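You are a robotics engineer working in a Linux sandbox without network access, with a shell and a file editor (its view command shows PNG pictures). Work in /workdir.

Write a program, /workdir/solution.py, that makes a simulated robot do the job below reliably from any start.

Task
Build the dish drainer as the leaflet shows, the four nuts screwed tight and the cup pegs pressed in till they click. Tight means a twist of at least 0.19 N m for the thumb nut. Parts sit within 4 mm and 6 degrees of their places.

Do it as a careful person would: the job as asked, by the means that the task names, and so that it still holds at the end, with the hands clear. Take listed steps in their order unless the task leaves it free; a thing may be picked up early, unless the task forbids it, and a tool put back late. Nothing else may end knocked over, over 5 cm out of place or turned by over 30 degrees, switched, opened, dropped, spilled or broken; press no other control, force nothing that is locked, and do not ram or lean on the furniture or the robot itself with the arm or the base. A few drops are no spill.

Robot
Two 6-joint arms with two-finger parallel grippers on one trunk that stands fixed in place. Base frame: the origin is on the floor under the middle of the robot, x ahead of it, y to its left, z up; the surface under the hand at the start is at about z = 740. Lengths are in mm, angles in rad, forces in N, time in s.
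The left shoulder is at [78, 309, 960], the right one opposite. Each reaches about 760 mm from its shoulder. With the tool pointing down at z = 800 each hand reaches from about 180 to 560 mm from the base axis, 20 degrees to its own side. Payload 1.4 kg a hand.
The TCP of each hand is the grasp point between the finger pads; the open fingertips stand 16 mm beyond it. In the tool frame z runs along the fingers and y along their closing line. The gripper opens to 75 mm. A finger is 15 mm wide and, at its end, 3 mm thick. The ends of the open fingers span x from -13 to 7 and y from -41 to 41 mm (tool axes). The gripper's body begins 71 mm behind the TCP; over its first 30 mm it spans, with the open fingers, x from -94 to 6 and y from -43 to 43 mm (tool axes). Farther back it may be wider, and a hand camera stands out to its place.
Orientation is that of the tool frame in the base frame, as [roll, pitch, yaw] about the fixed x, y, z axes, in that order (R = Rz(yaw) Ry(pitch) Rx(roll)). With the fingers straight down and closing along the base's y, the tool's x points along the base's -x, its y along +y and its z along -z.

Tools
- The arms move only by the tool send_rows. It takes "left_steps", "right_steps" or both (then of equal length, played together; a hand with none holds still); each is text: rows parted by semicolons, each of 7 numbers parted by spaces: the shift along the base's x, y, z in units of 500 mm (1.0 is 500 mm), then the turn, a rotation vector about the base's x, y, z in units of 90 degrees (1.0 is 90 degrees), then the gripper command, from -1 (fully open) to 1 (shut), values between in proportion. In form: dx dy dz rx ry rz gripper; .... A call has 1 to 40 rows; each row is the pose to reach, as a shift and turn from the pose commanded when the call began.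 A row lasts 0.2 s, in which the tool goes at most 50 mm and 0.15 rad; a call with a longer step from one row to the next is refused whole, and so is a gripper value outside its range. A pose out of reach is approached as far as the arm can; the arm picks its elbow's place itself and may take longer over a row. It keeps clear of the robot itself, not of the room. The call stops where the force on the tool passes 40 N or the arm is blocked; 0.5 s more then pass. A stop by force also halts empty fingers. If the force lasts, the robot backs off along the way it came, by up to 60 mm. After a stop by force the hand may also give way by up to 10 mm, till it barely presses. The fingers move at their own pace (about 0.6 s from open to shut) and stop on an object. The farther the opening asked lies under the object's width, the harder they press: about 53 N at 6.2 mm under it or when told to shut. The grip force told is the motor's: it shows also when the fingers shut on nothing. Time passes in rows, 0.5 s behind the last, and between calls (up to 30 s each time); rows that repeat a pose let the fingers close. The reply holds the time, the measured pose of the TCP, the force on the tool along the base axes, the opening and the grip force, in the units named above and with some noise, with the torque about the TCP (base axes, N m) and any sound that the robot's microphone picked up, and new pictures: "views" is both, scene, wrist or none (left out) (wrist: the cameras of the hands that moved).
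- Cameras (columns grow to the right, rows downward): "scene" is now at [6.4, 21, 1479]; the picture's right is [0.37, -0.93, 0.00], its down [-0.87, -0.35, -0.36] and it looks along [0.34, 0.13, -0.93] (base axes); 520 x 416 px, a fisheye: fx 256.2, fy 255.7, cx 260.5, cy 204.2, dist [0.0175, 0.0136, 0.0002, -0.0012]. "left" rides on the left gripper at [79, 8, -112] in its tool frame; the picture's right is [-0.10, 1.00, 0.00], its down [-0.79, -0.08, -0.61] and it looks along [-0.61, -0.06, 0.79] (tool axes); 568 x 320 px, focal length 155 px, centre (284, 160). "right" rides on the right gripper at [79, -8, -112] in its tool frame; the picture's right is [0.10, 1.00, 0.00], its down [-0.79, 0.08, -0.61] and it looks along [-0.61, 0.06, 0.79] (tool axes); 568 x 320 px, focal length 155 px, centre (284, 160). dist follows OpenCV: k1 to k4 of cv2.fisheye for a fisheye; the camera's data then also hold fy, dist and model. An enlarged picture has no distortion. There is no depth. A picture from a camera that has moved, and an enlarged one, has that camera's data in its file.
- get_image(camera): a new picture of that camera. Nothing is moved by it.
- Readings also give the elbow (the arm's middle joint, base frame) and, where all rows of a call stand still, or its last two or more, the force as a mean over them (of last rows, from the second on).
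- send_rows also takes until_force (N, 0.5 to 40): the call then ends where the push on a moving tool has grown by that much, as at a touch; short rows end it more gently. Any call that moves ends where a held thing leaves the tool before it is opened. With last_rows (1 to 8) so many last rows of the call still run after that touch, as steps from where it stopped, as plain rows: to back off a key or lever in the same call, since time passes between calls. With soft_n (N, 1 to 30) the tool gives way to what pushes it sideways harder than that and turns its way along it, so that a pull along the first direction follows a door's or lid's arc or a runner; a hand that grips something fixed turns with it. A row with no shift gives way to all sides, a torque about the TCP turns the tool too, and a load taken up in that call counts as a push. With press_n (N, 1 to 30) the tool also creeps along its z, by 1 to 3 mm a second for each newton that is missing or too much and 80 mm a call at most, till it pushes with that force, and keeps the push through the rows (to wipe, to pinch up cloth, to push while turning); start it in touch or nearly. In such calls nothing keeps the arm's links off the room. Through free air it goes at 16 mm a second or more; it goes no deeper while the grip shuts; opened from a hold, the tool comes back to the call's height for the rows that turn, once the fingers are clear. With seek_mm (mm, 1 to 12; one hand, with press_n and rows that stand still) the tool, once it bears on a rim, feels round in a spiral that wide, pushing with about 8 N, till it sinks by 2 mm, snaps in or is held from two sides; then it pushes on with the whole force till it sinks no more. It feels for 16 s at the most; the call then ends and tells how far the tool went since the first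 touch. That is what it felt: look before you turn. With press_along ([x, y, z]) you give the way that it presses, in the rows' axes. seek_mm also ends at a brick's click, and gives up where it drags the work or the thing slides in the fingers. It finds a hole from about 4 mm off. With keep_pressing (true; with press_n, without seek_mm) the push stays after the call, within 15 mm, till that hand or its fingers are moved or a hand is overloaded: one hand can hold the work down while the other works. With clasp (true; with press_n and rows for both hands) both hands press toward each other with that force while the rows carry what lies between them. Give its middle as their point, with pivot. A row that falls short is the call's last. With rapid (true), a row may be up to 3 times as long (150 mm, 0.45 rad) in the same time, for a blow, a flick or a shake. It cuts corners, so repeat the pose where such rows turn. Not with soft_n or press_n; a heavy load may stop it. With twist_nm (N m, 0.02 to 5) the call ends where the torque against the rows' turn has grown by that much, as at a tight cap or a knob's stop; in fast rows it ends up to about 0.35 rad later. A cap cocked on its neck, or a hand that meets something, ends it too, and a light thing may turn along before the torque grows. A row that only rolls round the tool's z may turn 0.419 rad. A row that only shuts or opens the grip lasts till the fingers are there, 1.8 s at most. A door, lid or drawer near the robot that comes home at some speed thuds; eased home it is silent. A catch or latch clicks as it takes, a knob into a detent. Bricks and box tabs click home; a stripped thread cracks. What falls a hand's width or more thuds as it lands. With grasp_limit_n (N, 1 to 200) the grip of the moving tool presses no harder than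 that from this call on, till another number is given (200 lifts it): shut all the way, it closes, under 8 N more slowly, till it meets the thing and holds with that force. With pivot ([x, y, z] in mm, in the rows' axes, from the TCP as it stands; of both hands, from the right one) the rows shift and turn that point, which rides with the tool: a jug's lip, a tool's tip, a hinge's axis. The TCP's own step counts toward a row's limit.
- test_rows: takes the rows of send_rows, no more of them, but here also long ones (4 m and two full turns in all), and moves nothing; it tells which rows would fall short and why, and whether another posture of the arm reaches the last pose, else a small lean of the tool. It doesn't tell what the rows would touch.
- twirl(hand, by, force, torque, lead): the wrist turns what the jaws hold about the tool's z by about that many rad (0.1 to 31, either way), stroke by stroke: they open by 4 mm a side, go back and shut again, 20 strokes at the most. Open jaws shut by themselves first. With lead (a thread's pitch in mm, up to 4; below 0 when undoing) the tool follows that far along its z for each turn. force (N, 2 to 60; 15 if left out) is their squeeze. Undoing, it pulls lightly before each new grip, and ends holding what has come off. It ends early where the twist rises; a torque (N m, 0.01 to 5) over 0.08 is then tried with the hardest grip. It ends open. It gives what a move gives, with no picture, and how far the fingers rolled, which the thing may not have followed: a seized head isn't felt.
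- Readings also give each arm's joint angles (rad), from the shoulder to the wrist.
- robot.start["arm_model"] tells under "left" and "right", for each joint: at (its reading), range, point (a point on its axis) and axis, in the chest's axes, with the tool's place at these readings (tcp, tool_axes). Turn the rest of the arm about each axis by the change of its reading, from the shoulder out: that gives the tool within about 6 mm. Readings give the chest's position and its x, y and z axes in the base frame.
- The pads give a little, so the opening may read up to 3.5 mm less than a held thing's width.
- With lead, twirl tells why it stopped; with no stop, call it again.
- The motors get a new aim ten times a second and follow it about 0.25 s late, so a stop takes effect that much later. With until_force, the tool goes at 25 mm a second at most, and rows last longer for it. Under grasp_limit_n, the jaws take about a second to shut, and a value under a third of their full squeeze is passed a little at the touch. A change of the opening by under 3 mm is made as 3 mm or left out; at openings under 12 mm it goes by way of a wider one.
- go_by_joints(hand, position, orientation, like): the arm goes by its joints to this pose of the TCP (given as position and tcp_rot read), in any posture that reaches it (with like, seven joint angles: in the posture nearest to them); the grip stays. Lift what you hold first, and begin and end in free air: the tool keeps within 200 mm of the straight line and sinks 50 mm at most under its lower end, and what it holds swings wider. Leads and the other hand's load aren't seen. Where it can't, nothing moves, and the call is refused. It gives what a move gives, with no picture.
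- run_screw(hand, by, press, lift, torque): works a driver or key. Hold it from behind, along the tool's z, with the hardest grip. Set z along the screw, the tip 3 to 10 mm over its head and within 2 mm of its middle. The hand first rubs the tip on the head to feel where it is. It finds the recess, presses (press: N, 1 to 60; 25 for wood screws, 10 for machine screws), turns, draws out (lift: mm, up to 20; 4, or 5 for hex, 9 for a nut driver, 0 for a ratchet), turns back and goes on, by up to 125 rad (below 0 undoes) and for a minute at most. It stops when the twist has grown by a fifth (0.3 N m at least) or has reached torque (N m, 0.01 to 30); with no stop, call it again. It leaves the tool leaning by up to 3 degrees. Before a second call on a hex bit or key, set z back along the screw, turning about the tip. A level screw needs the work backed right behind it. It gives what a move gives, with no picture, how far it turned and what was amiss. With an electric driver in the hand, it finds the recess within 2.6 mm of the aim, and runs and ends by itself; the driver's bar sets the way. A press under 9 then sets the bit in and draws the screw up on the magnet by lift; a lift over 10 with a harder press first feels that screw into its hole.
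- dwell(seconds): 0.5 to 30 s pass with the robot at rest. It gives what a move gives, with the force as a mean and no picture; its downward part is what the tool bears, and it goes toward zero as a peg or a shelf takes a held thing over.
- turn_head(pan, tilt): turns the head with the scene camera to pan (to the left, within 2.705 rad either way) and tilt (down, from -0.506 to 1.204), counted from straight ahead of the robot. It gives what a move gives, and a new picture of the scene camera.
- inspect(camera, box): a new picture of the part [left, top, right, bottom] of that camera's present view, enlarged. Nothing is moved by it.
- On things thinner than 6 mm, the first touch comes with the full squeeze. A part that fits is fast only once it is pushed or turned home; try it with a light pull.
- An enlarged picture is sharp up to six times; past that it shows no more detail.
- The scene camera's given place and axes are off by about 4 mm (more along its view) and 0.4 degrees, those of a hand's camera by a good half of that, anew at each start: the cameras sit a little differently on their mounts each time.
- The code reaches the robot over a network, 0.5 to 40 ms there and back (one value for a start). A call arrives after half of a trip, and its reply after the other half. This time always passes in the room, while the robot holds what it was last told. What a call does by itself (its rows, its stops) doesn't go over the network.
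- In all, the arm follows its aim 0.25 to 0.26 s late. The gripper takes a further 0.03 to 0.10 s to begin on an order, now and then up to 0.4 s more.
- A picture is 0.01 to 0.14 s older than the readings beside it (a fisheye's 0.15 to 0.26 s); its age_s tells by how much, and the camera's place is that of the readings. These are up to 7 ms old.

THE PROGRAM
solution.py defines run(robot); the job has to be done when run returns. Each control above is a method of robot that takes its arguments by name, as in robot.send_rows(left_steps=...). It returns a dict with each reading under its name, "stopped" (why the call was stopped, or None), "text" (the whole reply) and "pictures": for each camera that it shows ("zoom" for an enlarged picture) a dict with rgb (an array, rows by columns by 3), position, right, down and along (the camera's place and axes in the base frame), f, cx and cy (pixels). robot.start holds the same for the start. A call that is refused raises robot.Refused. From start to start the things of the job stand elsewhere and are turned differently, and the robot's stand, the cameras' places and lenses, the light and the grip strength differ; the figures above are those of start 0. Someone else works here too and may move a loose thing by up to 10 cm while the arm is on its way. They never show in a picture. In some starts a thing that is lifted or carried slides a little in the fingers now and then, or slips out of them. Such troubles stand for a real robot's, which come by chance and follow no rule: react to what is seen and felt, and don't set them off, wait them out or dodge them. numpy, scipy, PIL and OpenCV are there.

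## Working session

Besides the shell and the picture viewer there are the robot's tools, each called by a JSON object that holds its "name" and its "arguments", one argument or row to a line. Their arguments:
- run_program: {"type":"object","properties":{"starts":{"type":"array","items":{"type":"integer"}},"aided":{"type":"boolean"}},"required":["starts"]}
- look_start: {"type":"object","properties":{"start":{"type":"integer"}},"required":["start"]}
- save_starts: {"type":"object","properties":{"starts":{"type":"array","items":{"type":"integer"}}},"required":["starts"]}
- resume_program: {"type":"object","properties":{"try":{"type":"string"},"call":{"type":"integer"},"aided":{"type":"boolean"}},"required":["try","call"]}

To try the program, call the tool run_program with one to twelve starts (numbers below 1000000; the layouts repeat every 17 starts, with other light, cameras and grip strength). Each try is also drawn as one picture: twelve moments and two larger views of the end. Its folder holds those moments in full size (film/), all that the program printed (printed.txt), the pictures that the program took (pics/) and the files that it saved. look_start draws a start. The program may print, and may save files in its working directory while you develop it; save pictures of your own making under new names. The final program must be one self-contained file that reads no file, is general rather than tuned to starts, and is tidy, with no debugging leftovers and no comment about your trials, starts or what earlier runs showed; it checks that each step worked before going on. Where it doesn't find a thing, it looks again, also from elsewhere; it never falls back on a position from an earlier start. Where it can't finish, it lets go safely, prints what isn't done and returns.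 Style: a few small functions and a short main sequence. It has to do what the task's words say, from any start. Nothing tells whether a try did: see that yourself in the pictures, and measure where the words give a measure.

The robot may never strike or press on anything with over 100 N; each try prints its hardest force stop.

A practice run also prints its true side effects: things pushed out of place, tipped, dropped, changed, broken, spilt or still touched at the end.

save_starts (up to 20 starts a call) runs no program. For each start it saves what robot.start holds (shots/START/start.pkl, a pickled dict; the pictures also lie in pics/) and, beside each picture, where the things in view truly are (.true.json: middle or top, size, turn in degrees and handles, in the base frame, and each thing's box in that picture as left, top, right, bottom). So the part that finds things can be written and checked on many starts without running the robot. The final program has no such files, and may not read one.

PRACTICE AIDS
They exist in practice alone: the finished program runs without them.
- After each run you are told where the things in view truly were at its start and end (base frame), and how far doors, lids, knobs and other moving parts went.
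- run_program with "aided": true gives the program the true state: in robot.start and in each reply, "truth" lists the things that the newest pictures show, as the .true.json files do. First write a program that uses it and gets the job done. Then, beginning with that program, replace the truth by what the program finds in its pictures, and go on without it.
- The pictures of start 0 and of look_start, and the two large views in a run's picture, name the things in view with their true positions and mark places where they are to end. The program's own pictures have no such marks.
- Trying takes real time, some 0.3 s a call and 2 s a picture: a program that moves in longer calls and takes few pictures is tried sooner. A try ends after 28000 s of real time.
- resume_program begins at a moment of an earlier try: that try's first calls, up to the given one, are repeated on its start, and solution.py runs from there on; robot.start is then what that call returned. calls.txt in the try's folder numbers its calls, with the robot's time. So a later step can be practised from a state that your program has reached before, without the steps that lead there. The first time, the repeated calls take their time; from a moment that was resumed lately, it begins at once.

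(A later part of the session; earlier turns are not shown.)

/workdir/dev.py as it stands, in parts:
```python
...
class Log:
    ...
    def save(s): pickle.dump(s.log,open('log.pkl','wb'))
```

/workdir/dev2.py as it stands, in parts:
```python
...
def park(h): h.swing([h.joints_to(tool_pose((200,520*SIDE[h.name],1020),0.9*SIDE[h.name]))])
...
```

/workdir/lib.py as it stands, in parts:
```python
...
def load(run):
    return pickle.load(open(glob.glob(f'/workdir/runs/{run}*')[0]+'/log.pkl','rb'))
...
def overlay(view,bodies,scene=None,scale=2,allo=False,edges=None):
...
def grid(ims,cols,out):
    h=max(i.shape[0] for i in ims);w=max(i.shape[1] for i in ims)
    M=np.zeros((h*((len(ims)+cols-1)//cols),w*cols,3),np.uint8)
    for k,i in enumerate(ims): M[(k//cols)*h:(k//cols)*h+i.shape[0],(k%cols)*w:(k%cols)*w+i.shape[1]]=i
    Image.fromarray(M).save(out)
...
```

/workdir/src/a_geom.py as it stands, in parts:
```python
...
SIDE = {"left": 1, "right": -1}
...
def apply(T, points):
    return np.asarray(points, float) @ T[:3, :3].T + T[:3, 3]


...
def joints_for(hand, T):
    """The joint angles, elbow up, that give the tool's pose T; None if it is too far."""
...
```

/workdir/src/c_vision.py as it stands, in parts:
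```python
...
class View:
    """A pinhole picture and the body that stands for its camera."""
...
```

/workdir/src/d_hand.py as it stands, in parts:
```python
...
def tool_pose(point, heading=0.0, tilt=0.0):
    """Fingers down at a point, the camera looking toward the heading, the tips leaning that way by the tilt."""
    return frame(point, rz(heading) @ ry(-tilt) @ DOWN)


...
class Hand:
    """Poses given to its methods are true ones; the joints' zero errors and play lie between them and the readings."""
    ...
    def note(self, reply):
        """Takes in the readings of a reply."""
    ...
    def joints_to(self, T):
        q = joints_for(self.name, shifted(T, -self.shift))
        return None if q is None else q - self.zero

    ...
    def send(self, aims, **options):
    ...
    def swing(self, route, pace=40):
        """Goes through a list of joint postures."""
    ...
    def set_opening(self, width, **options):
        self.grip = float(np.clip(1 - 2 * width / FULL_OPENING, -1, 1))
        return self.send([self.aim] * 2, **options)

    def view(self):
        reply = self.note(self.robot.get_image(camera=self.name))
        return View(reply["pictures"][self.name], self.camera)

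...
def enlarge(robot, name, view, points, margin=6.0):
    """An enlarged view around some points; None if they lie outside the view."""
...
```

```bash
cd /workdir && cat src/b_shapes.py && cat src/c_vision.py
```

```text
# ---------------------------------------------------------------- shapes of the kit (mm, foot at z = 0)

COLOURS = {"table": (165, 152, 128), "tray": (60, 68, 77), "wood": (160, 118, 66), "hole": (38, 26, 14),
           "pit": (22, 25, 28), "teal": (30, 135, 122), "white": (180, 176, 172), "steel": (150, 145, 142),
           "black": (30, 30, 30), "robot": (55, 53, 52), "rim": (72, 80, 90)}
PAINT = {name: i for i, name in enumerate(COLOURS)}


class Solid:
    """A convex piece of a part. Its outline is matched in pictures if it is traced."""

    def __init__(self, points, paint, traced=True, bulk=True):
        self.paint, self.traced, self.bulk = PAINT[paint], traced, bulk
        hull = ConvexHull(np.asarray(points, float))
        self.planes, face = np.unique(hull.equations.round(4) + 0.0, axis=0, return_inverse=True)
        face = face.ravel()
        edges = [(*np.delete(hull.simplices[i], k), face[i], face[j]) for i, others in enumerate(hull.neighbors)
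                 for k, j in enumerate(others) if i < j and face[i] != face[j]]
        edges = np.array(edges)
        self.ends, self.faces = hull.points[edges[:, :2]], edges[:, 2:]
        self.corners = hull.points[hull.vertices]
        self.centre = (self.corners.min(0) + self.corners.max(0)) / 2
        self.radius = norm(self.corners - self.centre).max()


def corners(x, y, z):
    return np.array(list(itertools.product(x, y, z)), float)


def lathe(x, y, profile, sides=24):
    """Points of a round body about an upright axis, from (radius, height) pairs."""
    a = np.arange(sides) * 2 * np.pi / sides
    grow = 2 / (1 + np.cos(np.pi / sides))
    return np.vstack([np.c_[x + grow * r * np.cos(a), y + grow * r * np.sin(a), np.full(sides, z)] for r, z in profile])


def spot(x, y, z, radius, paint="hole", traced=True):
    """The mouth of a hole."""
    return Solid(lathe(x, y, [(radius, z - 0.02), (radius, z + 0.02)], 16), paint, traced, bulk=False)


def rod(a, b, radius, sides=12):
    a, b = np.array(a, float), np.array(b, float)
    axis = unit(b - a)
    u = unit(np.cross(axis, (1, 0, 0) if abs(axis[0]) < 0.9 else (0, 1, 0)))
    ring = lathe(0, 0, [(radius, 0)], sides) @ np.array([u, np.cross(axis, u), axis])
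    return np.vstack([a + ring, b + ring])


def rounded_box(x, y, z, r):
    steps = [(0, 1, 1), (0.3, 0.3, 1)]
    cuts = {p for step in steps for p in itertools.permutations(step)}
    return np.vstack([corners(*[(lo + r * c, hi - r * c) for (lo, hi), c in zip((x, y, z), cut)]) for cut in cuts])


FLOOR, RIM_TOP, STUD_TOP, SOCKET_TOP, RING_TOP = 8.0, 16.0, 40.0, 24.0, 18.0
RAIL_Y, STUD_X = (78.0, -2.0), 125.0
SOCKETS = [(-110.0, -66.0), (-45.0, -66.0), (20.0, -66.0)]
RING = (100.0, -66.0)
HOOP_X = [-85.0, -51.0, -17.0, 17.0, 51.0, 85.0]
RAIL_HEIGHT, NUT_HEIGHT, HOOP_SPAN = 20.0, 12.0, 80.0
HOLDER_TOP, PEG_HOLDER_TOP = 34.0, 20.0


def base_shape():
    solids = [Solid(corners((-150, 150), (-110, 110), (0, FLOOR)), "tray", False)]
    for s in (-1, 1):
        solids.append(Solid(corners((-150, 150), (s * 106, s * 110), (0, RIM_TOP)), "tray"))
        solids.append(Solid(corners((s * 146, s * 150), (-110, 110), (0, RIM_TOP)), "tray"))
        for y in RAIL_Y:
            solids.append(Solid(lathe(s * STUD_X, y, [(3, FLOOR), (3, 28)], 12), "tray", False))
            solids.append(Solid(lathe(s * STUD_X, y, [(3, 28), (3, STUD_TOP - 1), (2, STUD_TOP)], 16), "steel"))
    for x, y in SOCKETS:
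        solids += [Solid(lathe(x, y, [(11, FLOOR), (11, SOCKET_TOP - 1)]), "tray", False), spot(x, y, SOCKET_TOP - 1, 6.3, "pit")]
    return solids + [Solid(lathe(*RING, [(33, FLOOR), (33, RING_TOP)]), "tray", False)]


def rail_shape():
    holes = [spot(x, 0, z, 3.4) for x in [-STUD_X, STUD_X] + HOOP_X for z in (0, RAIL_HEIGHT)]
    return [Solid(corners((-140, 140), (-12, 12), (0, RAIL_HEIGHT)), "wood")] + holes


def nut_shape():
    return [Solid(lathe(0, 0, [(12.85, 0), (12.85, NUT_HEIGHT)]), "black")]


def hoop_shape(height, paint):
    solids, wire = [Solid(rounded_box((-6, 6), (-27.6, 27.6), (height - 13, height), 2), paint)], height - 6.5
    for s in (-1, 1):
        y = s * HOOP_SPAN / 2
        bend = [(0, y, wire - 10), (0, y - s * 3, wire - 3), (0, y - s * 10, wire), (0, y - s * 13, wire)]
        solids.append(Solid(rod((0, y, 0), bend[0], 2.5), "steel"))
        solids += [Solid(rod(a, b, 2.5, 6), "steel", False) for a, b in zip(bend, bend[1:])]
    return solids


def peg_shape():
    return [Solid(lathe(0, 0, [(6, 0), (6, 14)]), "wood"), Solid(lathe(0, 0, [(8, 14), (8, 85)]), "wood"),
            Solid(lathe(0, 0, [(8.3, 85), (8.3, 95.5), (4.6, 99.3)]), "teal")]


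def pot_shape():
    return [Solid(lathe(0, 0, [(28, 0), (28, 80)], 36), "white")]


def divider_shape():
    return [Solid(lathe(0, 0, [(23.4, 0), (23.4, 3.7)], 32), "teal"),
            Solid(corners((-20.6, 20.6), (-1.3, 1.3), (3, 73.5)), "teal"),
            Solid(rounded_box((-10.6, 10.6), (-5.7, 5.7), (73.5, 99), 2), "teal")]


def hoop_holder_shape():
    holes = [spot(42 * (i - 2.5), s * HOOP_SPAN / 2, HOLDER_TOP, 3.4, traced=False) for i in range(6) for s in (-1, 1)]
    return [Solid(corners((-125, 125), (-55, 55), (0, HOLDER_TOP)), "wood")] + holes


def peg_holder_shape():
    return [Solid(corners((-80, 80), (-30, 30), (0, PEG_HOLDER_TOP)), "wood")]


def finger_shape(s):
    """One finger, in the tool frame, with its pad at y = 0."""
    sections = [((-5, 4.5), 2.0, 16), ((-20, 5), 6.5, 0), ((-48, 6), 18, -25), ((-94, 6), 24, -42), ((-94, 6), 24, -58)]
    slices = [corners(x, (0, s * thick), (z,)) for x, thick, z in sections]
    return [Solid(np.vstack(pair), "robot", traced=not i) for i, pair in enumerate(zip(slices, slices[1:]))]


def palm_shape():
    """The gripper's body, the wrist behind it and the camera on its rod."""
    return [Solid(corners((-94, 6), (-48, 48), (-85, -55)), "robot", False),
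            Solid(lathe(-44, 0, [(32, -200), (32, -85)], 12), "robot", False),
            Solid(corners((-44, 80), (-12, 12), (-128, -118)), "robot", False),
            Solid(corners((0, 26), (-22, 22), (-13, 13)) @ ry(0.91).T + (80, 0, -113), "robot", False)]


SHAPES = {"base": base_shape(), "rail": rail_shape(), "nut": nut_shape(), "tall hoop": hoop_shape(121, "teal"),
          "low hoop": hoop_shape(86, "white"), "peg": peg_shape(), "pot": pot_shape(), "divider": divider_shape(),
          "hoop holder": hoop_holder_shape(), "peg holder": peg_holder_shape(),
          "finger+": finger_shape(1), "finger-": finger_shape(-1), "palm": palm_shape()}


# ---------------------------------------------------------------- matching the shapes to pictures

class Body:
    """Something with a pose: on its own, or riding on a parent. Its slack says how far (mm, rad, in its
    own axes) the true pose may lie from the believed one."""

    def __init__(self, kind, local, parent=None):
        self.kind, self.solids = kind, SHAPES.get(kind, [])
        self.local, self.parent = local, parent

    @property
    def pose(self):
        return self.local if self.parent is None else self.parent.pose @ self.local

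    @property
    def place(self):
        return self.pose[:3, 3]

    def put(self, pose, parent=None):
        self.local, self.parent = (pose if parent is None else inv(parent.pose) @ pose), parent

    def rides_on(self, other):
        return self is other or (self.parent is not None and self.parent.rides_on(other))


def camera_pose(picture):
    axes = np.column_stack([picture["right"], picture["down"], picture["along"]])
    return frame(picture["position"], Rotation.from_matrix(axes).as_matrix())


TINT = np.array([[1 / 3, 1 / 3, 1 / 3], [1.5, 0, -1.5], [-1, 2, -1]])


def tint(rgb):
    """Log brightness and two hue measures, weighted so that shadows count for little."""
    return np.log(np.asarray(rgb, np.float32) + 12) @ TINT.T.astype(np.float32)


PAINT_TINT = tint(list(COLOURS.values()))


class View:
    """A pinhole picture and the body that stands for its camera."""

    def __init__(self, picture, camera):
        self.camera, self.rgb = camera, picture["rgb"]
        self.f, self.centre = picture["f"], np.array([picture["cx"], picture["cy"]]) - 0.5
        self.size = np.array(self.rgb.shape[1::-1])
        self.smooth = cv2.GaussianBlur(self.rgb.astype(np.float32), (0, 0), 0.7)

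    def project(self, points):
        p = apply(inv(self.camera.pose), points)
        return self.centre + self.f * p[..., :2] / np.maximum(p[..., 2:], 1e-3), p[..., 2]

    def rays(self, pixels):
        xy = (np.asarray(pixels, float) - self.centre) / self.f
        return unit(np.concatenate([xy, np.ones_like(xy[..., :1])], -1)) @ self.camera.pose[:3, :3].T

    def at_height(self, pixels, z):
        d, o = self.rays(pixels), self.camera.place
        return o + d * (z - o[2]) / d[..., 2:]

    def holds(self, pixels, margin=2):
        return ((pixels > margin) & (pixels < self.size - 1 - margin)).all(-1)

    def sample(self, pixels):
        p = pixels.astype(np.float32)
        return cv2.remap(self.smooth, p[..., 0], p[..., 1], cv2.INTER_LINEAR, borderMode=cv2.BORDER_REPLICATE)


def cast(bodies, origin, rays):
    """Distance and paint of the first thing that each ray meets."""
    depth, paint = np.full(len(rays), 1e5), np.full(len(rays), PAINT["table"])
    for body in bodies:
        T = inv(body.pose)
        o, d = apply(T, origin), rays @ T[:3, :3].T
        for solid in body.solids:
            v = solid.centre - o
            near = np.nonzero(v @ v - (d @ v) ** 2 < solid.radius ** 2)[0]
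            if not len(near):
                continue
            rate = d[near] @ solid.planes[:, :3].T + 1e-12
            t = -(solid.planes[:, :3] @ o + solid.planes[:, 3]) / rate
            enter, leave = np.where(rate < 0, t, -1e9).max(1), np.where(rate > 0, t, 1e9).min(1)
            hit = (enter < leave) & (enter > 0) & (enter < depth[near])
            depth[near[hit]], paint[near[hit]] = enter[hit], solid.paint
    return depth, paint


def outline(body, view, spacing):
    """Points along the outlines of a body's solids, about spacing pixels apart, with the way the outline runs."""
    T = body.pose
    eye = apply(inv(T), view.camera.place)
    ends, paints = [np.zeros((0, 2, 3))], []
    for solid in body.solids:
        if solid.traced:
            front = (solid.planes[:, :3] @ eye + solid.planes[:, 3] > 0)[solid.faces]
            e = solid.ends[front[:, 0] != front[:, 1]]
            wrong_way = np.cross(e[:, 1] - e[:, 0], e[:, 0] - eye) @ (solid.centre - eye) > 0
            e[wrong_way] = e[wrong_way, ::-1]
            ends.append(e)
            paints += [solid.paint] * len(e)
    ends = np.concatenate(ends)
    run = ends[:, 1] - ends[:, 0]
    length = np.cumsum(np.r_[0, norm(run) * view.f / norm(ends.mean(1) - eye) / spacing])
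    marks = np.arange(0.5, length[-1])
    i = np.searchsorted(length, marks) - 1
    points = ends[i, 0] + run[i] * ((marks - length[i]) / np.diff(length)[i])[:, None]
    return apply(T, points), unit(run[i]) @ T[:3, :3].T, np.array(paints, int)[i]


class Edges:
    """The stretches of a body's outline that a view should show, and the change of colour across each."""

    def __init__(self, body, view, scene, spacing=4.0):
        self.body, self.view = body, view
        points, run, paint = outline(body, view, spacing)
        pixels, depth = view.project(points)
        keep = (depth > 20) & view.holds(pixels)
        points, run, paint, pixels = points[keep], run[keep], paint[keep], pixels[keep]
        across = unit(view.project(points + 0.2 * run)[0] - pixels)[:, ::-1] * (1, -1)
        eye = view.camera.place
        depth, seen = cast(scene, eye, view.rays(np.vstack([pixels + k * across for k in (-0.5, 0.5, 2.5)])))
        depth, seen, distance = depth.reshape(3, -1), seen.reshape(3, -1), norm(points - eye)
        keep = ((seen[0] == paint) & (seen[1] != paint) & (seen[1] == seen[2]) & (depth[0] > distance - 12)
                & (depth[1] > distance - 2.5 * distance / view.f - 1))
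        change = PAINT_TINT[seen[1]] - PAINT_TINT[paint]
        keep &= norm(change) > 0.35
        self.points, self.across, self.change = apply(inv(body.pose), points[keep]), across[keep], change[keep]

    def pixels(self):
        return self.view.project(apply(self.body.pose, self.points))[0]

    def responses(self, reach):
        """How well the picture shows the expected change of colour, at offsets across the outline."""
        offsets = np.arange(-reach - 2, reach + 2.5)
        self.start = self.pixels()
        self.colours = self.view.sample(self.start[:, None] + offsets[:, None] * self.across[:, None])
        tints = tint(self.colours)
        step = tints[:, 2:] - tints[:, :-2]
        along = np.einsum("nkc,nc->nk", step, unit(self.change))
        return along * np.clip(along / (norm(step) + 1e-3), 0, 1) / norm(self.change)[:, None]

    def match(self, reach):
        """Finds the picture's edge near each point, to a fraction of a pixel."""
        if not len(self.points):
            self.found, self.good = np.zeros((0, 2)), np.zeros(0, bool)
            return
        response = self.responses(reach)
        inner, rows = response[:, 1:-1], np.arange(len(response))
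        peak = (inner >= response[:, :-2]) & (inner >= response[:, 2:])
        score = np.where(peak, np.minimum(inner, 0.5), 0) / (1 + (np.arange(-reach, reach + 1) / (reach + 1)) ** 2)
        k = score.argmax(1)
        near = self.colours[rows[:, None], k[:, None] + np.arange(5)]
        rise = np.maximum(np.einsum("nkc,nc->nk", np.diff(near, axis=1), unit(near[:, 4] - near[:, 0])), 0) ** 2
        offset = k - reach + rise @ np.arange(-1.5, 2) / (rise.sum(1) + 1e-6)
        self.found, self.good = self.start + offset[:, None] * self.across, score[rows, k] > 0.1

    def misses(self):
        return ((self.found - self.pixels()) * self.across).sum(1)

    def slopes(self, body):
        """How the points move across the outline, in pixels, when a body is nudged."""
        sign = self.body.rides_on(body) - self.view.camera.rides_on(body)
        if not sign:
            return np.zeros((len(self.points), 6))
        world, C, B = apply(self.body.pose, self.points), self.view.camera.pose, body.pose
        p = apply(inv(C), world)
        push = np.c_[self.across, -(self.across * p[:, :2]).sum(1) / p[:, 2]] * (self.view.f / p[:, 2:])
        push = sign * push @ C[:3, :3].T @ B[:3, :3]
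        return np.c_[push, np.cross(apply(inv(B), world), push)]


def best_nudge(view, traced, body, steps, scene, blur=1.5, spacing=4.0):
    """Moves a body by that one of the steps which lays the outlines best on the view's edges. Returns its score."""
    edges = [Edges(b, view, scene, spacing) for b in traced]
    count = sum(len(e.points) for e in edges)
    if count < 6:
        return 0.0
    tints = cv2.GaussianBlur(tint(view.rgb), (0, 0), blur)
    slope = np.concatenate(np.gradient(tints, axis=(1, 0)), axis=2) * 2.5 * blur
    steps = np.asarray(steps, float)
    moves = np.tile(np.eye(4), (len(steps), 1, 1))
    moves[:, :3, :3], moves[:, :3, 3] = rot(steps[:, 3:]), steps[:, :3]
    moves = body.pose @ moves @ inv(body.pose)
    to_camera = inv(view.camera.pose) @ (np.linalg.inv(moves) if view.camera.rides_on(body) else moves)
    score = np.zeros(len(steps))
    for e in edges:
        points = apply(e.body.pose, e.points)
        p = points @ to_camera[:, :3, :3].transpose(0, 2, 1) + to_camera[:, None, :3, 3]
        pixels = view.centre + view.f * p[..., :2] / np.maximum(p[..., 2:], 1)
        u, v = np.moveaxis(np.clip(pixels.round(), 0, view.size - 1).astype(int), -1, 0)
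        want = (e.across[:, :, None] * e.change[:, None] / norm(e.change)[:, None, None] ** 2).reshape(-1, 6)
        score += (np.clip(np.einsum("snk,nk->sn", slope[v, u], want), -0.2, 0.6) * view.holds(pixels)).sum(1)
    body.local = nudged(body.local, steps[score.argmax()])
    return score.max() / count / 0.6


def lattice(*spans):
    """Steps on a grid: for each of the six numbers (reach, count), or 0."""
    return np.array(list(itertools.product(*[np.linspace(-s[0], s[0], s[1]) if s else [0.0] for s in spans])))


def fit(views, traced, slack, scene, reaches=(6, 3, 2), spacing=4.0):
    """Moves the bodies in slack (body: six spreads about its present pose) till the outlines of the traced
    bodies lie on the edges in the views. Returns the share of each outline that was found, and how firmly the
    pictures fix the first free body."""
    free, believed = list(slack), [body.local for body in slack]
    stiffness = 1 / np.maximum(np.concatenate([slack[body] for body in free]), 1e-6) ** 2
    for reach in reaches:
        edges = [Edges(body, view, scene, spacing) for view in views for body in traced]
        for e in edges:
            e.match(reach)
        good = np.concatenate([e.good for e in edges])
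        for width in np.maximum(reach * np.array([0.6, 0.4, 0.25, 0.15]), 0.6):
            miss = np.concatenate([e.misses() for e in edges])
            J = np.vstack([np.hstack([e.slopes(body) for body in free]) for e in edges])
            weighted = J.T * (good * 0.3 / (1 + (miss / width) ** 2) ** 2)
            pull = np.concatenate([gap(body.local, T) for body, T in zip(free, believed)])
            step = np.linalg.solve(weighted @ J + np.diag(stiffness), weighted @ miss + stiffness * pull)
            for body, part in zip(free, step.reshape(-1, 6)):
                body.local = nudged(body.local, part)
    share = {}
    for body in traced:
        hits = np.concatenate([e.good & (abs(e.misses()) < 1.5) for e in edges if e.body is body])
        share[body] = hits.sum() / max(len(hits), 8)
    fit.edges = edges  # DEV
    return share, (weighted @ J)[:6, :6]
```

```bash
cd /workdir && cat src/d_hand.py && cat dev.py dev2.py exp5.py mk.sh lib.py
```

```text
# ---------------------------------------------------------------- one arm with its gripper and camera

FULL_OPENING = 75.0
TOOL_TO_WRIST = frame(-WRIST_TO_TCP)
PLAY = np.array([1.0, 1.0, 1.0, 0.009, 0.009, 0.009])
UNKNOWN_ARM = np.array([7.0, 7.0, 7.0, 0.06, 0.06, 0.05])


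def tool_pose(point, heading=0.0, tilt=0.0):
    """Fingers down at a point, the camera looking toward the heading, the tips leaning that way by the tilt."""
    return frame(point, rz(heading) @ ry(-tilt) @ DOWN)


def eased(count):
    u = np.arange(1, count + 1) / count
    return 0.3 * u + 0.7 * (u - np.sin(2 * np.pi * u) / (2 * np.pi))


class Hand:
    """Poses given to its methods are true ones; the joints' zero errors and play lie between them and the readings."""

    def __init__(self, robot, name):
        self.robot, self.name = robot, name
        self.zero, self.shift, self.play = np.zeros(6), np.zeros(3), np.eye(4)
        self.spread, self.sightings = UNKNOWN_ARM, []
        self.wrist = Body("wrist", np.eye(4))
        self.tool = Body("palm", inv(TOOL_TO_WRIST), self.wrist)
        self.fingers = [Body(kind, np.eye(4), self.tool) for kind in ("finger+", "finger-")]
        self.bodies, self.held, self.grip = [self.tool] + self.fingers, None, -1.0
        self.note(robot.start)
        self.aim = self.read
        self.camera = Body("camera", inv(self.read) @ camera_pose(robot.start["pictures"][name]), self.tool)

    def note(self, reply):
        """Takes in the readings of a reply."""
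        self.reply, key = reply, self.name + "_"
        self.read = frame(reply[key + "position"], Rotation.from_euler("xyz", reply[key + "tcp_rot"]).as_matrix())
        self.opening, self.force = reply[key + "opening"], np.array(reply[key + "contact_force"])
        self.joints = self.joints_near(self.read, np.delete(reply[key + "joint angles"], 2))
        self.wrist.local = self.true_pose(self.joints) @ self.play @ TOOL_TO_WRIST
        for finger, s in zip(self.fingers, (1, -1)):
            finger.local = frame((0, s * max(self.opening, 0) / 2, 0))
        return reply

    def joints_near(self, T, otherwise):
        q = joints_for(self.name, T)
        return q if q is not None and abs(q - otherwise).max() < 0.05 else otherwise

    def true_pose(self, joints):
        return shifted(chain(self.name, joints + self.zero)[2], self.shift)

    def joints_to(self, T):
        q = joints_for(self.name, shifted(T, -self.shift))
        return None if q is None else q - self.zero

    def reading_at(self, T):
        """What the arm would read with the tool truly at T."""
        q = self.joints_to(T @ inv(self.play))
        if q is None:
            raise Trouble(f"the {self.name} hand cannot reach {T[:3, 3].round()}")
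        return chain(self.name, q)[2]

    @property
    def pose(self):
        return self.tool.pose

    def send(self, aims, **options):
        for i in range(0, len(aims), 40):
            rows = [np.r_[(T[:3, 3] - self.aim[:3, 3]) / 500, rotvec(T @ inv(self.aim)) / (np.pi / 2), self.grip]
                    for T in aims[i:i + 40]]
            text = ";".join(" ".join(f"{v:.6f}" for v in row) for row in rows)
            reply = self.note(self.robot.send_rows(**{self.name + "_steps": text}, **options))
            self.aim = aims[i:i + 40][-1]
            if reply["stopped"]:
                self.aim = self.read
                break
        return reply

    def glide(self, at, pace, hold=1, **options):
        """Follows the aims at(u), u from 0 to 1, at no more than pace mm a row."""
        marks = [at(u) for u in np.linspace(0, 1, 9)]
        steps = np.array([gap(A, B) for A, B in zip(marks, marks[1:])])
        count = int(8 * 1.7 * max(norm(steps[:, :3]).max() / pace, norm(steps[:, 3:]).max() / min(0.12, pace / 200))) + 1
        return self.send([at(u) for u in eased(count)] + [marks[-1]] * hold, **options)

    def swing(self, route, pace=40):
        """Goes through a list of joint postures."""
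        self.play = np.eye(4)
        for goal in route:
            start = self.joints_near(self.aim, self.joints)
            reply = self.glide(lambda u: chain(self.name, start + u * (goal - start))[2], pace, hold=0)
            if reply["stopped"]:
                raise Trouble(f"the {self.name} arm was stopped: {reply['stopped']}")

    def slide(self, aim, pace=20, **options):
        """Moves the aim in a straight line."""
        start, step = self.aim, gap(self.aim, aim)
        return self.glide(lambda u: nudged(start, u * step), pace, **options)

    def go(self, T, pace=20, **options):
        return self.slide(self.reading_at(T), pace, **options)

    def settle(self, T, point=None, within=0.3, tries=4):
        """Goes to T and takes out what the joints' friction leaves, till a point that rides with the tool is in place."""
        goal = self.reading_at(T)
        point = np.zeros(3) if point is None else apply(inv(T), point)
        self.slide(goal if norm(goal[:3, 3] - self.read[:3, 3]) > 3 else self.aim @ inv(self.read) @ goal, 10)
        for _ in range(tries):
            miss = apply(goal, point) - apply(self.read, point)
            if norm(miss * (1, 1, 0.5)) < within:
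                break
            self.send([shifted(self.aim, 0.8 * miss)])

    def set_opening(self, width, **options):
        self.grip = float(np.clip(1 - 2 * width / FULL_OPENING, -1, 1))
        return self.send([self.aim] * 2, **options)

    def view(self):
        reply = self.note(self.robot.get_image(camera=self.name))
        return View(reply["pictures"][self.name], self.camera)

    def keep_play(self):
        """Keeps what a picture has shown about the tool's pose for the next small moves."""
        self.play = inv(self.true_pose(self.joints)) @ self.pose

    def learn(self, information):
        """Refits the joints' zero errors with one more sighting: the tool's pose now, known to that information."""
        noise = np.linalg.inv(information + 1e-6 * np.eye(6)) + np.diag(PLAY ** 2)
        self.sightings.append((self.joints, self.wrist.pose, np.linalg.inv(noise)))
        prior = np.diag(1 / np.array([0.02, 0.02, 0.02, 0.06, 0.04, 0.04, 4, 4, 1.5]) ** 2)
        for _ in range(3):
            H, g = prior.copy(), -prior @ np.r_[self.zero, self.shift]
            for q, seen, weight in self.sightings:
                points, axes, T = chain(self.name, q + self.zero)
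                W = shifted(T, self.shift) @ TOOL_TO_WRIST
                R = W[:3, :3]
                J = np.block([[R.T @ np.cross(axes, points[5] - points).T, R.T], [R.T @ axes.T, np.zeros((3, 3))]])
                miss = gap(W, seen)
                weight = weight / (1 + miss @ weight @ miss / 30)
                H, g = H + J.T @ weight @ J, g + J.T @ weight @ miss
            step = np.linalg.solve(H, g)
            self.zero, self.shift = self.zero + step[:6], self.shift + step[6:]
        self.play = np.eye(4)
        self.note(self.reply)


def enlarge(robot, name, view, points, margin=6.0):
    """An enlarged view around some points; None if they lie outside the view."""
    pixels, depth = view.project(np.reshape(points, (-1, 3)))
    pixels = pixels[(depth > 20) & view.holds(pixels, 0)]
    if not len(pixels):
        return None
    low, high = pixels.min(0) - margin, pixels.max(0) + margin
    half = view.size / 2 * np.clip(((high - low) / view.size).max(), 1 / 6, 1)
    middle = np.clip((low + high) / 2, half, view.size - half)
    box = [int(v) for v in np.r_[middle - half, middle + half]]
    return View(robot.inspect(camera=name, box=box)["pictures"]["zoom"], view.camera)


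import pickle, time
class Log:
    def __init__(s,robot): s.r=robot; s.start=robot.start; s.log=[('start',{},robot.start)]; s.Refused=robot.Refused
    def __getattr__(s,n):
        f=getattr(s.r,n)
        def g(**k):
            r=f(**k); s.log.append((n,k,r)); return r
        return g
    def save(s): pickle.dump(s.log,open('log.pkl','wb'))
np.set_printoptions(precision=2,suppress=True,linewidth=170)
def truth_scene(things):
    S=[]
    for t in things:
        k={'drainer base':'base','drainer rail':'rail','cutlery pot':'pot','pot divider':'divider','thumb nut':'nut','cup peg':'peg'}.get(t['name'],t['name'])
        S.append(Body(k,frame((*t['centre'][:2],t['foot_top_z'][0]),rz(np.radians(t['yaw'])))))
    hs=[b for b in S if 'hoop' in b.kind]; pg=[b for b in S if b.kind=='peg'][0]
    c=np.mean([b.place for b in hs],0); S.append(Body('hoop holder',on_table(c[0],c[1],yaw_of(hs[0].pose))))
    a=yaw_of(pg.pose)+np.pi/2; u=np.array([np.cos(a),np.sin(a),0])
    S+=[Body('peg',shifted(pg.pose,55*i*u)) for i in (1,2)]+[Body('peg holder',on_table(*(pg.place+55*u)[:2],a))]
    return S
def okq(q,m=0.08): return q is not None and (q>JOINT_RANGE[:,0]+m).all() and (q<JOINT_RANGE[:,1]-m).all() and q[2]>0.6
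def park(h): h.swing([h.joints_to(tool_pose((200,520*SIDE[h.name],1020),0.9*SIDE[h.name]))])
def calib(robot,h,S,n=8):
    base=S[0]; rng=np.random.default_rng(0); k=0
    while k<n:
        az=np.arctan2(*(base.place-shoulder(h.name))[1::-1])
        T=tool_pose(base.place+[rng.uniform(-170,30),rng.uniform(-120,120),rng.uniform(180,230)],az+[0,1.5,-1.5,0.7,-.7,1.8,-1.8,0][k%8],rng.uniform(-.2,.4))
        q=h.joints_to(T)
        if not okq(q) or (apply(inv(T@h.camera.local),base.place)@[0,0,1]/norm(apply(inv(T@h.camera.local),base.place)))<0.88: continue
        k+=1
        h.swing([q]); h.set_opening([0,75,30][k%3])
        v=h.view(); T0=h.pose
        best_nudge(v,[base],h.wrist,lattice(0,0,0,(.12,17),(.12,17),(.09,5)),S+h.bodies,blur=2,spacing=6)
        fit([v],[base],{h.wrist:UNKNOWN_ARM},S+h.bodies,(6,4,3))
        vs=[enlarge(robot,h.name,v,apply(base.pose,corners(x,(-110,110),(0,40)))) for x in((-150,0),(0,150))]
        sh,info=fit([x for x in vs if x],[base],{h.wrist:UNKNOWN_ARM},S+h.bodies,(4,3,2))
        enlarge(robot,h.name,v,[apply(f.pose,(0,0,z)) for f in h.fingers for z in(16,-5)])
        print(h.name,'share %.2f'%sh[base],h.pose[:3,3]-T0[:3,3],rotvec(h.pose@inv(T0))*1e3)
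        h.learn(info*.1)
    print('zero',h.zero*1e3,h.shift)
def run(robot):
    robot=Log(robot)
    S=truth_scene(robot.start['truth'])
    H=[Hand(robot,n) for n in SIDE]
    for h in H: park(h)
    for h in H:
        calib(robot,h,S,6); park(h)
    robot.save()
#!/bin/bash
# mk.sh UPTO extra.py...  : src/[a-UPTO]_*.py + dev.py + extras -> solution.py
u=$1; shift
( cat src/[a-$u]_*.py; cat dev.py; for f in "$@"; do cat $f; done ) > solution.py
import glob, pickle, os
for _f in sorted(glob.glob('/workdir/src/[a-z]_*.py')):
    exec(compile(open(_f).read(),_f,'exec'))
from PIL import Image
np.set_printoptions(precision=2,suppress=True,linewidth=170)
def load(run):
    return pickle.load(open(glob.glob(f'/workdir/runs/{run}*')[0]+'/log.pkl','rb'))
def readpose(r,h): return frame(r[h+'_position'],Rotation.from_euler('xyz',r[h+'_tcp_rot']).as_matrix())
def overlay(view,bodies,scene=None,scale=2,allo=False,edges=None):
    im=cv2.resize(view.rgb,None,fx=scale,fy=scale,interpolation=cv2.INTER_CUBIC)
    def dots(px,col):
        for p in px:
            x,y=((p+0.5)*scale-0.5).round().astype(int)
            if 0<=x<im.shape[1] and 0<=y<im.shape[0]: im[y,x]=col; 
    for b in bodies:
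        if allo:
            for s in b.solids:
                old=s.traced; s.traced=True
            P,_,_=outline(b,view,2.0); px,d=view.project(P); dots(px[d>20],(255,0,255))
        else:
            e=Edges(b,view,scene or bodies,1.5); dots(e.pixels(),(255,0,255))
    return im
def grid(ims,cols,out):
    h=max(i.shape[0] for i in ims);w=max(i.shape[1] for i in ims)
    M=np.zeros((h*((len(ims)+cols-1)//cols),w*cols,3),np.uint8)
    for k,i in enumerate(ims): M[(k//cols)*h:(k//cols)*h+i.shape[0],(k%cols)*w:(k%cols)*w+i.shape[1]]=i
    Image.fromarray(M).save(out)
def hand_bodies(T,opening):
    tool=Body('palm',T)
    return [tool,Body('finger+',frame((0,opening/2,0)),tool),Body('finger-',frame((0,-opening/2,0)),tool)]
def truth_scene(things):
    out=[]
    for t in things:
        k={'drainer base':'base','drainer rail':'rail','cutlery pot':'pot','pot divider':'divider','thumb nut':'nut','cup peg':'peg'}.get(t['name'],t['name'])
        out.append(Body(k,frame((*t['centre'][:2],t['foot_top_z'][0]),rz(np.radians(t['yaw'])))))
    return out
```

```bash
cd /workdir && python - <<'E'
import re
s=open('src/d_hand.py').read()
s=s.replace('''        reply = self.note(self.robot.get_image(camera=self.name))
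        return View(reply["pictures"][self.name], self.camera)''','''        reply = self.send([self.aim], views="wrist")
        return View(reply["pictures"][self.name], self.camera)''')
open('src/d_hand.py','w').write(s)
E
./mk.sh d dev2.py exp5.py; ls start0/pics shots/9 shots/9/pics; cat start0/pics/000_left.json
```

```text
shots/9:
pics
start.pkl

shots/9/pics:
000_left.json
000_left.png
000_left.true.json
000_right.json
000_right.png
000_right.true.json
000_scene.json
000_scene.png
000_scene.true.json

start0/pics:
000_left.json
000_left.png
000_right.json
000_right.png
000_scene.json
000_scene.png
{"position": [195.5, 447.7, 1088.6], "right": [0.0961, 0.9954, 0.0077], "down": [0.7871, -0.0807, 0.6115], "along": [0.6093, -0.0526, -0.7912], "f": 155.3, "cx": 284.0, "cy": 160.0, "age_s": 0.028}
```

{"name": "run_program", "arguments": {
  "starts": [9],
  "aided": true
}}

```text
start 9: the program ran to its end; ended at 132 s after 79 calls; force stops 0; side effects: none; picture: runs/009_start9/film.png
truly, at the start (base frame, mm): drainer base middle [364.0, 50.0, 761.0], turned -91.0 degrees; drainer rail middle [362.0, 249.0, 750.0], turned 5.0 degrees; drainer rail middle [362.0, 307.0, 750.0], turned 0.0 degrees; tall hoop middle [458.0, -193.0, 806.0], turned -2.0 degrees; tall hoop middle [416.0, -192.0, 806.0], turned -2.0 degrees; tall hoop middle [374.0, -191.0, 806.0], turned -2.0 degrees; low hoop middle [332.0, -189.0, 788.0], turned -2.0 degrees; low hoop middle [290.0, -188.0, 788.0], turned -2.0 degrees; low hoop middle [248.0, -187.0, 788.0], turned -2.0 degrees; cutlery pot middle [452.0, -372.0, 780.0], turned -141.0 degrees; pot divider middle [357.0, -316.0, 790.0], turned 48.0 degrees; thumb nut middle [260.0, 376.0, 747.0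], turned -23.0 degrees; thumb nut middle [513.0, -74.0, 747.0], turned 123.0 degrees; thumb nut middle [181.0, -50.0, 747.0], turned 13.0 degrees; thumb nut middle [242.0, -363.0, 747.0], turned 21.0 degrees; cup peg middle [340.0, 385.0, 795.0], turned -77.0 degrees
truly, at the end (base frame, mm): drainer base middle [364.0, 50.0, 761.0], turned -91.0 degrees; drainer rail middle [362.0, 249.0, 750.0], turned 5.0 degrees; drainer rail middle [362.0, 307.0, 750.0], turned 0.0 degrees; tall hoop middle [458.0, -193.0, 806.0], turned -2.0 degrees; tall hoop middle [416.0, -192.0, 806.0], turned -2.0 degrees; tall hoop middle [374.0, -191.0, 806.0], turned -2.0 degrees; low hoop middle [332.0, -189.0, 788.0], turned -2.0 degrees; low hoop middle [290.0, -188.0, 788.0], turned -2.0 degrees; low hoop middle [248.0, -187.0, 788.0], turned -2.0 degrees; cutlery pot middle [452.0, -372.0, 780.0], turned -141.0 degrees; pot divider middle [357.0, -316.0, 790.0], turned 48.0 degrees; thumb nut middle [260.0, 376.0, 747.0], turned -23.0 degrees; thumb nut middle [513.0, -74.0, 747.0], turned 123.0 degrees; thumb nut middle [181.0, -50.0, 747.0], turned 13.0 degrees; thumb nut middle [242.0, -363.0, 747.0], turned 21.0 degrees; cup peg middle [340.0, 385.0, 795.0], turned -77.0 degrees
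left share 0.88 [-2.34  9.73 -2.28] [ 7.11 67.74 38.95]
left share 0.99 [ 2.78 -1.64  1.59] [-5.26  3.43  2.29]
left share 0.82 [ 2.86 -1.04  1.16] [30.83  0.85 -9.65]
left share 0.84 [-7.28  7.22 -6.  ] [13.11 -2.46 -3.88]
left share 0.99 [ 1.02 -1.27 -0.15] [11.35  0.44 -0.36]
left share 0.90 [-0.77 -0.38 -0.89] [3.98 0.66 1.71]
zero [-18.6   17.01  -6.64  49.55 -17.21  23.02] [5.   3.8  0.19]
right share 0.82 [-13.15   8.68   5.98] [ 54.68 -17.09 -30.22]
right share 0.77 [ 4.75 -6.92  0.44] [ 0.12  1.33 -0.58]
right share 0.94 [-1.31  3.79 -8.16] [ -1.06 -13.7   -4.64]
right share 0.89 [ 1.06 -2.26 -4.63] [  7.94 -12.65  -0.45]
right share 0.88 [-4.23 -0.21 -8.89] [ -2.48 -13.59   1.13]
right share 0.66 [ 3.3  -0.49  8.09] [-9.38  7.51 -0.17]
zero [ 16.12 -13.08  -1.52 -38.24  -2.98  47.69] [-8.09 -5.15 -0.3 ]
```

```bash
cd /workdir && cat > t8.py <<'E'
from lib import *
L=load('009')
class R: start=L[0][2]
H={n:Hand(R,n) for n in SIDE}
ims=[]
last=None
for i,(n,k,r) in enumerate(L):
    if n=='send_rows':
        for h in H.values(): h.note(r)
    if n=='inspect' and (i+1==len(L) or L[i+1][0]!='inspect'):
        h=H[k['camera']]
        v=View(r['pictures']['zoom'],h.camera)
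        print(i,k,h.opening,v.f)
        ims.append(overlay(v,h.fingers,scale=1,allo=False,scene=h.bodies))
grid(ims,3,'v/f1.png')
E
python t8.py
```

```text
8 {'camera': 'left', 'box': [235, 123, 333, 178]} 74.9 900.0
14 {'camera': 'left', 'box': [236, 124, 331, 178]} 30.4 920.2
21 {'camera': 'left', 'box': [236, 124, 331, 177]} 0.0 928.4
27 {'camera': 'left', 'box': [235, 123, 333, 178]} 74.9 900.0
33 {'camera': 'left', 'box': [236, 124, 331, 178]} 30.1 920.2
39 {'camera': 'left', 'box': [236, 124, 331, 177]} 0.0 928.4
46 {'camera': 'right', 'box': [232, 122, 331, 178]} 74.9 887.3
52 {'camera': 'right', 'box': [235, 123, 330, 177]} 30.1 920.2
59 {'camera': 'right', 'box': [235, 123, 330, 177]} 0.0 920.2
65 {'camera': 'right', 'box': [232, 122, 331, 178]} 74.9 887.3
71 {'camera': 'right', 'box': [235, 123, 330, 177]} 30.4 920.2
77 {'camera': 'right', 'box': [235, 123, 330, 177]} 0.0 920.2
```

View /workdir/v/f1.png

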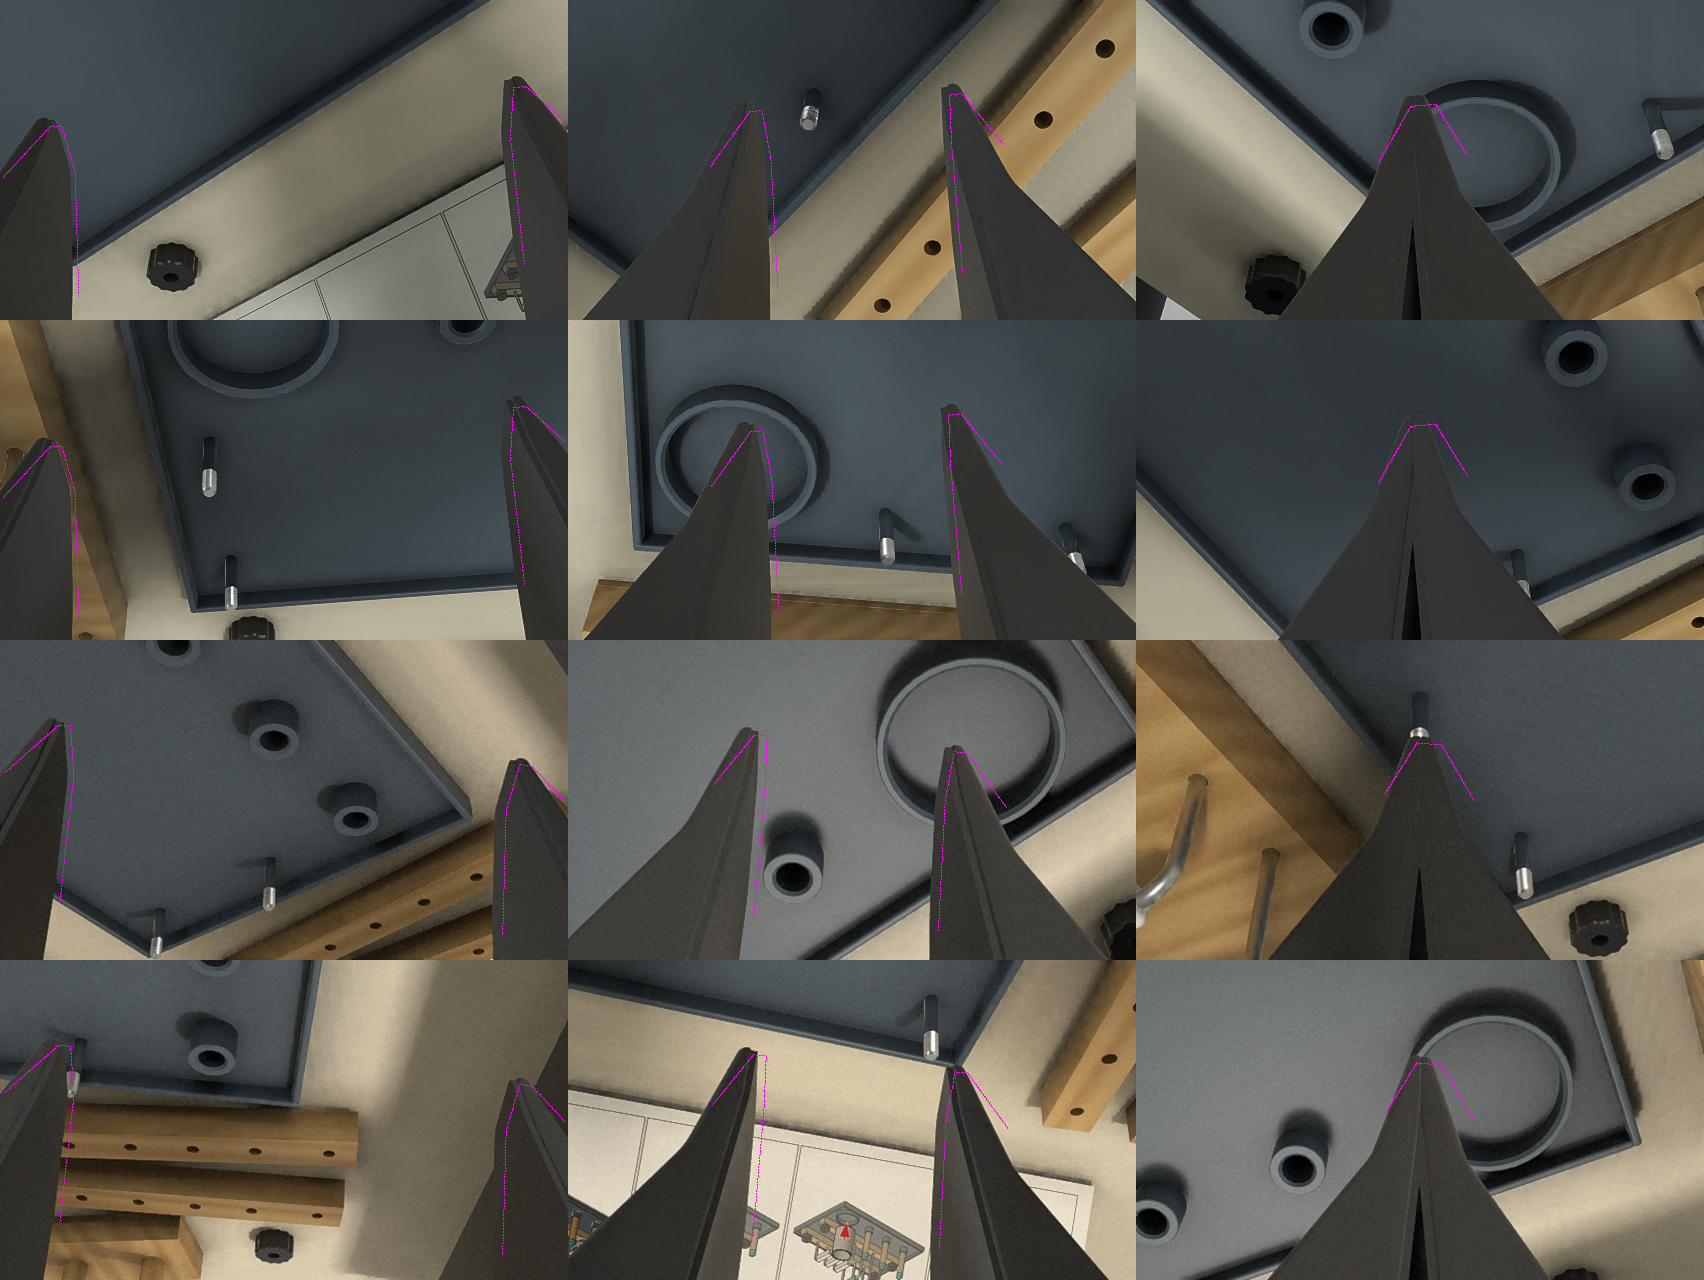

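```bash
cd /workdir && cat > exp6.py <<'E'
def run(robot):
    robot=Log(robot)
    H=[Hand(robot,n) for n in SIDE]
    for h in H: park(h)
    for h,p,a in zip(H,((560,200,800),(545,-330,800)),(0,0.3)):
        h.swing([h.joints_to(tool_pose(np.add(p,(0,0,200)),a,.3)),h.joints_to(tool_pose(p,a,.3))])
        for w in (75,40,15,0):
            h.set_opening(w); v=h.view()
            for f in h.fingers: enlarge(robot,h.name,v,[apply(f.pose,(0,0,z)) for z in(16,-5)])
            enlarge(robot,h.name,v,[apply(f.pose,(x,0,z)) for f in h.fingers for x,z in((0,16),(5,-50))])
        h.swing([h.joints_to(tool_pose(np.add(p,(0,0,200)),a,.3))]); park(h)
    robot.save()
E
./mk.sh d dev2.py exp6.py
```

```text
(no output)
```

{"name": "run_program", "arguments": {
  "starts": [9]
}}

```text
start 9: the program crashed; ended at 9 s after 2 calls; force stops 0; side effects: none; picture: runs/010_start9/film.png
truly, at the start (base frame, mm): drainer base middle [364.0, 50.0, 761.0], turned -91.0 degrees; drainer rail middle [362.0, 249.0, 750.0], turned 5.0 degrees; drainer rail middle [362.0, 307.0, 750.0], turned 0.0 degrees; tall hoop middle [458.0, -193.0, 806.0], turned -2.0 degrees; tall hoop middle [416.0, -192.0, 806.0], turned -2.0 degrees; tall hoop middle [374.0, -191.0, 806.0], turned -2.0 degrees; low hoop middle [332.0, -189.0, 788.0], turned -2.0 degrees; low hoop middle [290.0, -188.0, 788.0], turned -2.0 degrees; low hoop middle [248.0, -187.0, 788.0], turned -2.0 degrees; cutlery pot middle [452.0, -372.0, 780.0], turned -141.0 degrees; pot divider middle [357.0, -316.0, 790.0], turned 48.0 degrees; thumb nut middle [260.0, 376.0, 747.0], turned -23.0 degrees; thumb nut middle [513.0, -74.0, 747.0], turned 123.0 degrees; thumb nut middle [181.0, -50.0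, 747.0], turned 13.0 degrees; thumb nut middle [242.0, -363.0, 747.0], turned 21.0 degrees; cup peg middle [340.0, 385.0, 795.0], turned -77.0 degrees
truly, at the end (base frame, mm): drainer base middle [364.0, 50.0, 761.0], turned -91.0 degrees; drainer rail middle [362.0, 249.0, 750.0], turned 5.0 degrees; drainer rail middle [362.0, 307.0, 750.0], turned 0.0 degrees; tall hoop middle [458.0, -193.0, 806.0], turned -2.0 degrees; tall hoop middle [416.0, -192.0, 806.0], turned -2.0 degrees; tall hoop middle [374.0, -191.0, 806.0], turned -2.0 degrees; low hoop middle [332.0, -189.0, 788.0], turned -2.0 degrees; low hoop middle [290.0, -188.0, 788.0], turned -2.0 degrees; low hoop middle [248.0, -187.0, 788.0], turned -2.0 degrees; cutlery pot middle [452.0, -372.0, 780.0], turned -141.0 degrees; pot divider middle [357.0, -316.0, 790.0], turned 48.0 degrees; thumb nut middle [260.0, 376.0, 747.0], turned -23.0 degrees; thumb nut middle [513.0, -74.0, 747.0], turned 123.0 degrees; thumb nut middle [181.0, -50.0, 747.0], turned 13.0 degrees; thumb nut middle [242.0, -363.0, 747.0], turned 21.0 degrees; cup peg middle [340.0, 385.0, 795.0], turned -77.0 degrees
Traceback (most recent call last):
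  File "solution.py", line 720, in run
    h.swing([h.joints_to(tool_pose(np.add(p,(0,0,200)),a,.3)),h.joints_to(tool_pose(p,a,.3))])
    ~~~~~~~^^^^^^^^^^^^^^^^^^^^^^^^^^^^^^^^^^^^^^^^^^^^^^^^^^^^^^^^^^^^^^^^^^^^^^^^^^^^^^^^^^^
  File "solution.py", line 606, in swing
    reply = self.glide(lambda u: chain(self.name, start + u * (goal - start))[2], pace, hold=0)
  File "solution.py", line 596, in glide
    marks = [at(u) for u in np.linspace(0, 1, 9)]
             ~~^^^
  File "solution.py", line 606, in <lambda>
    reply = self.glide(lambda u: chain(self.name, start + u * (goal - start))[2], pace, hold=0)
                                                               ~~~~~^~~~~~~
TypeError: unsupported operand type(s) for -: 'NoneType' and 'float'
```

```bash
cd /workdir && sed -i 's/((560,200,800),(545,-330,800)),(0,0.3)/((520,300,790),(575,-290,790)),(0,0)/; s/np.add(p,(0,0,200))/np.add(p,(-50,0,150))/g' exp6.py && ./mk.sh d dev2.py exp6.py && python - <<'E'
from lib import *
for n,p in zip(SIDE,((520,300,790),(575,-290,790))):
    print(joints_for(n,tool_pose(p,0,.3)),joints_for(n,tool_pose(np.add(p,(-50,0,150)),0,.3)))
E
```

```text
[-0.    0.78  1.5   0.56  1.57  0.  ] [-0.    0.43  1.45  0.96  1.57  0.  ]
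[0.02 1.01 1.08 0.76 1.58 0.02] [0.02 0.67 1.08 1.09 1.58 0.02]
```

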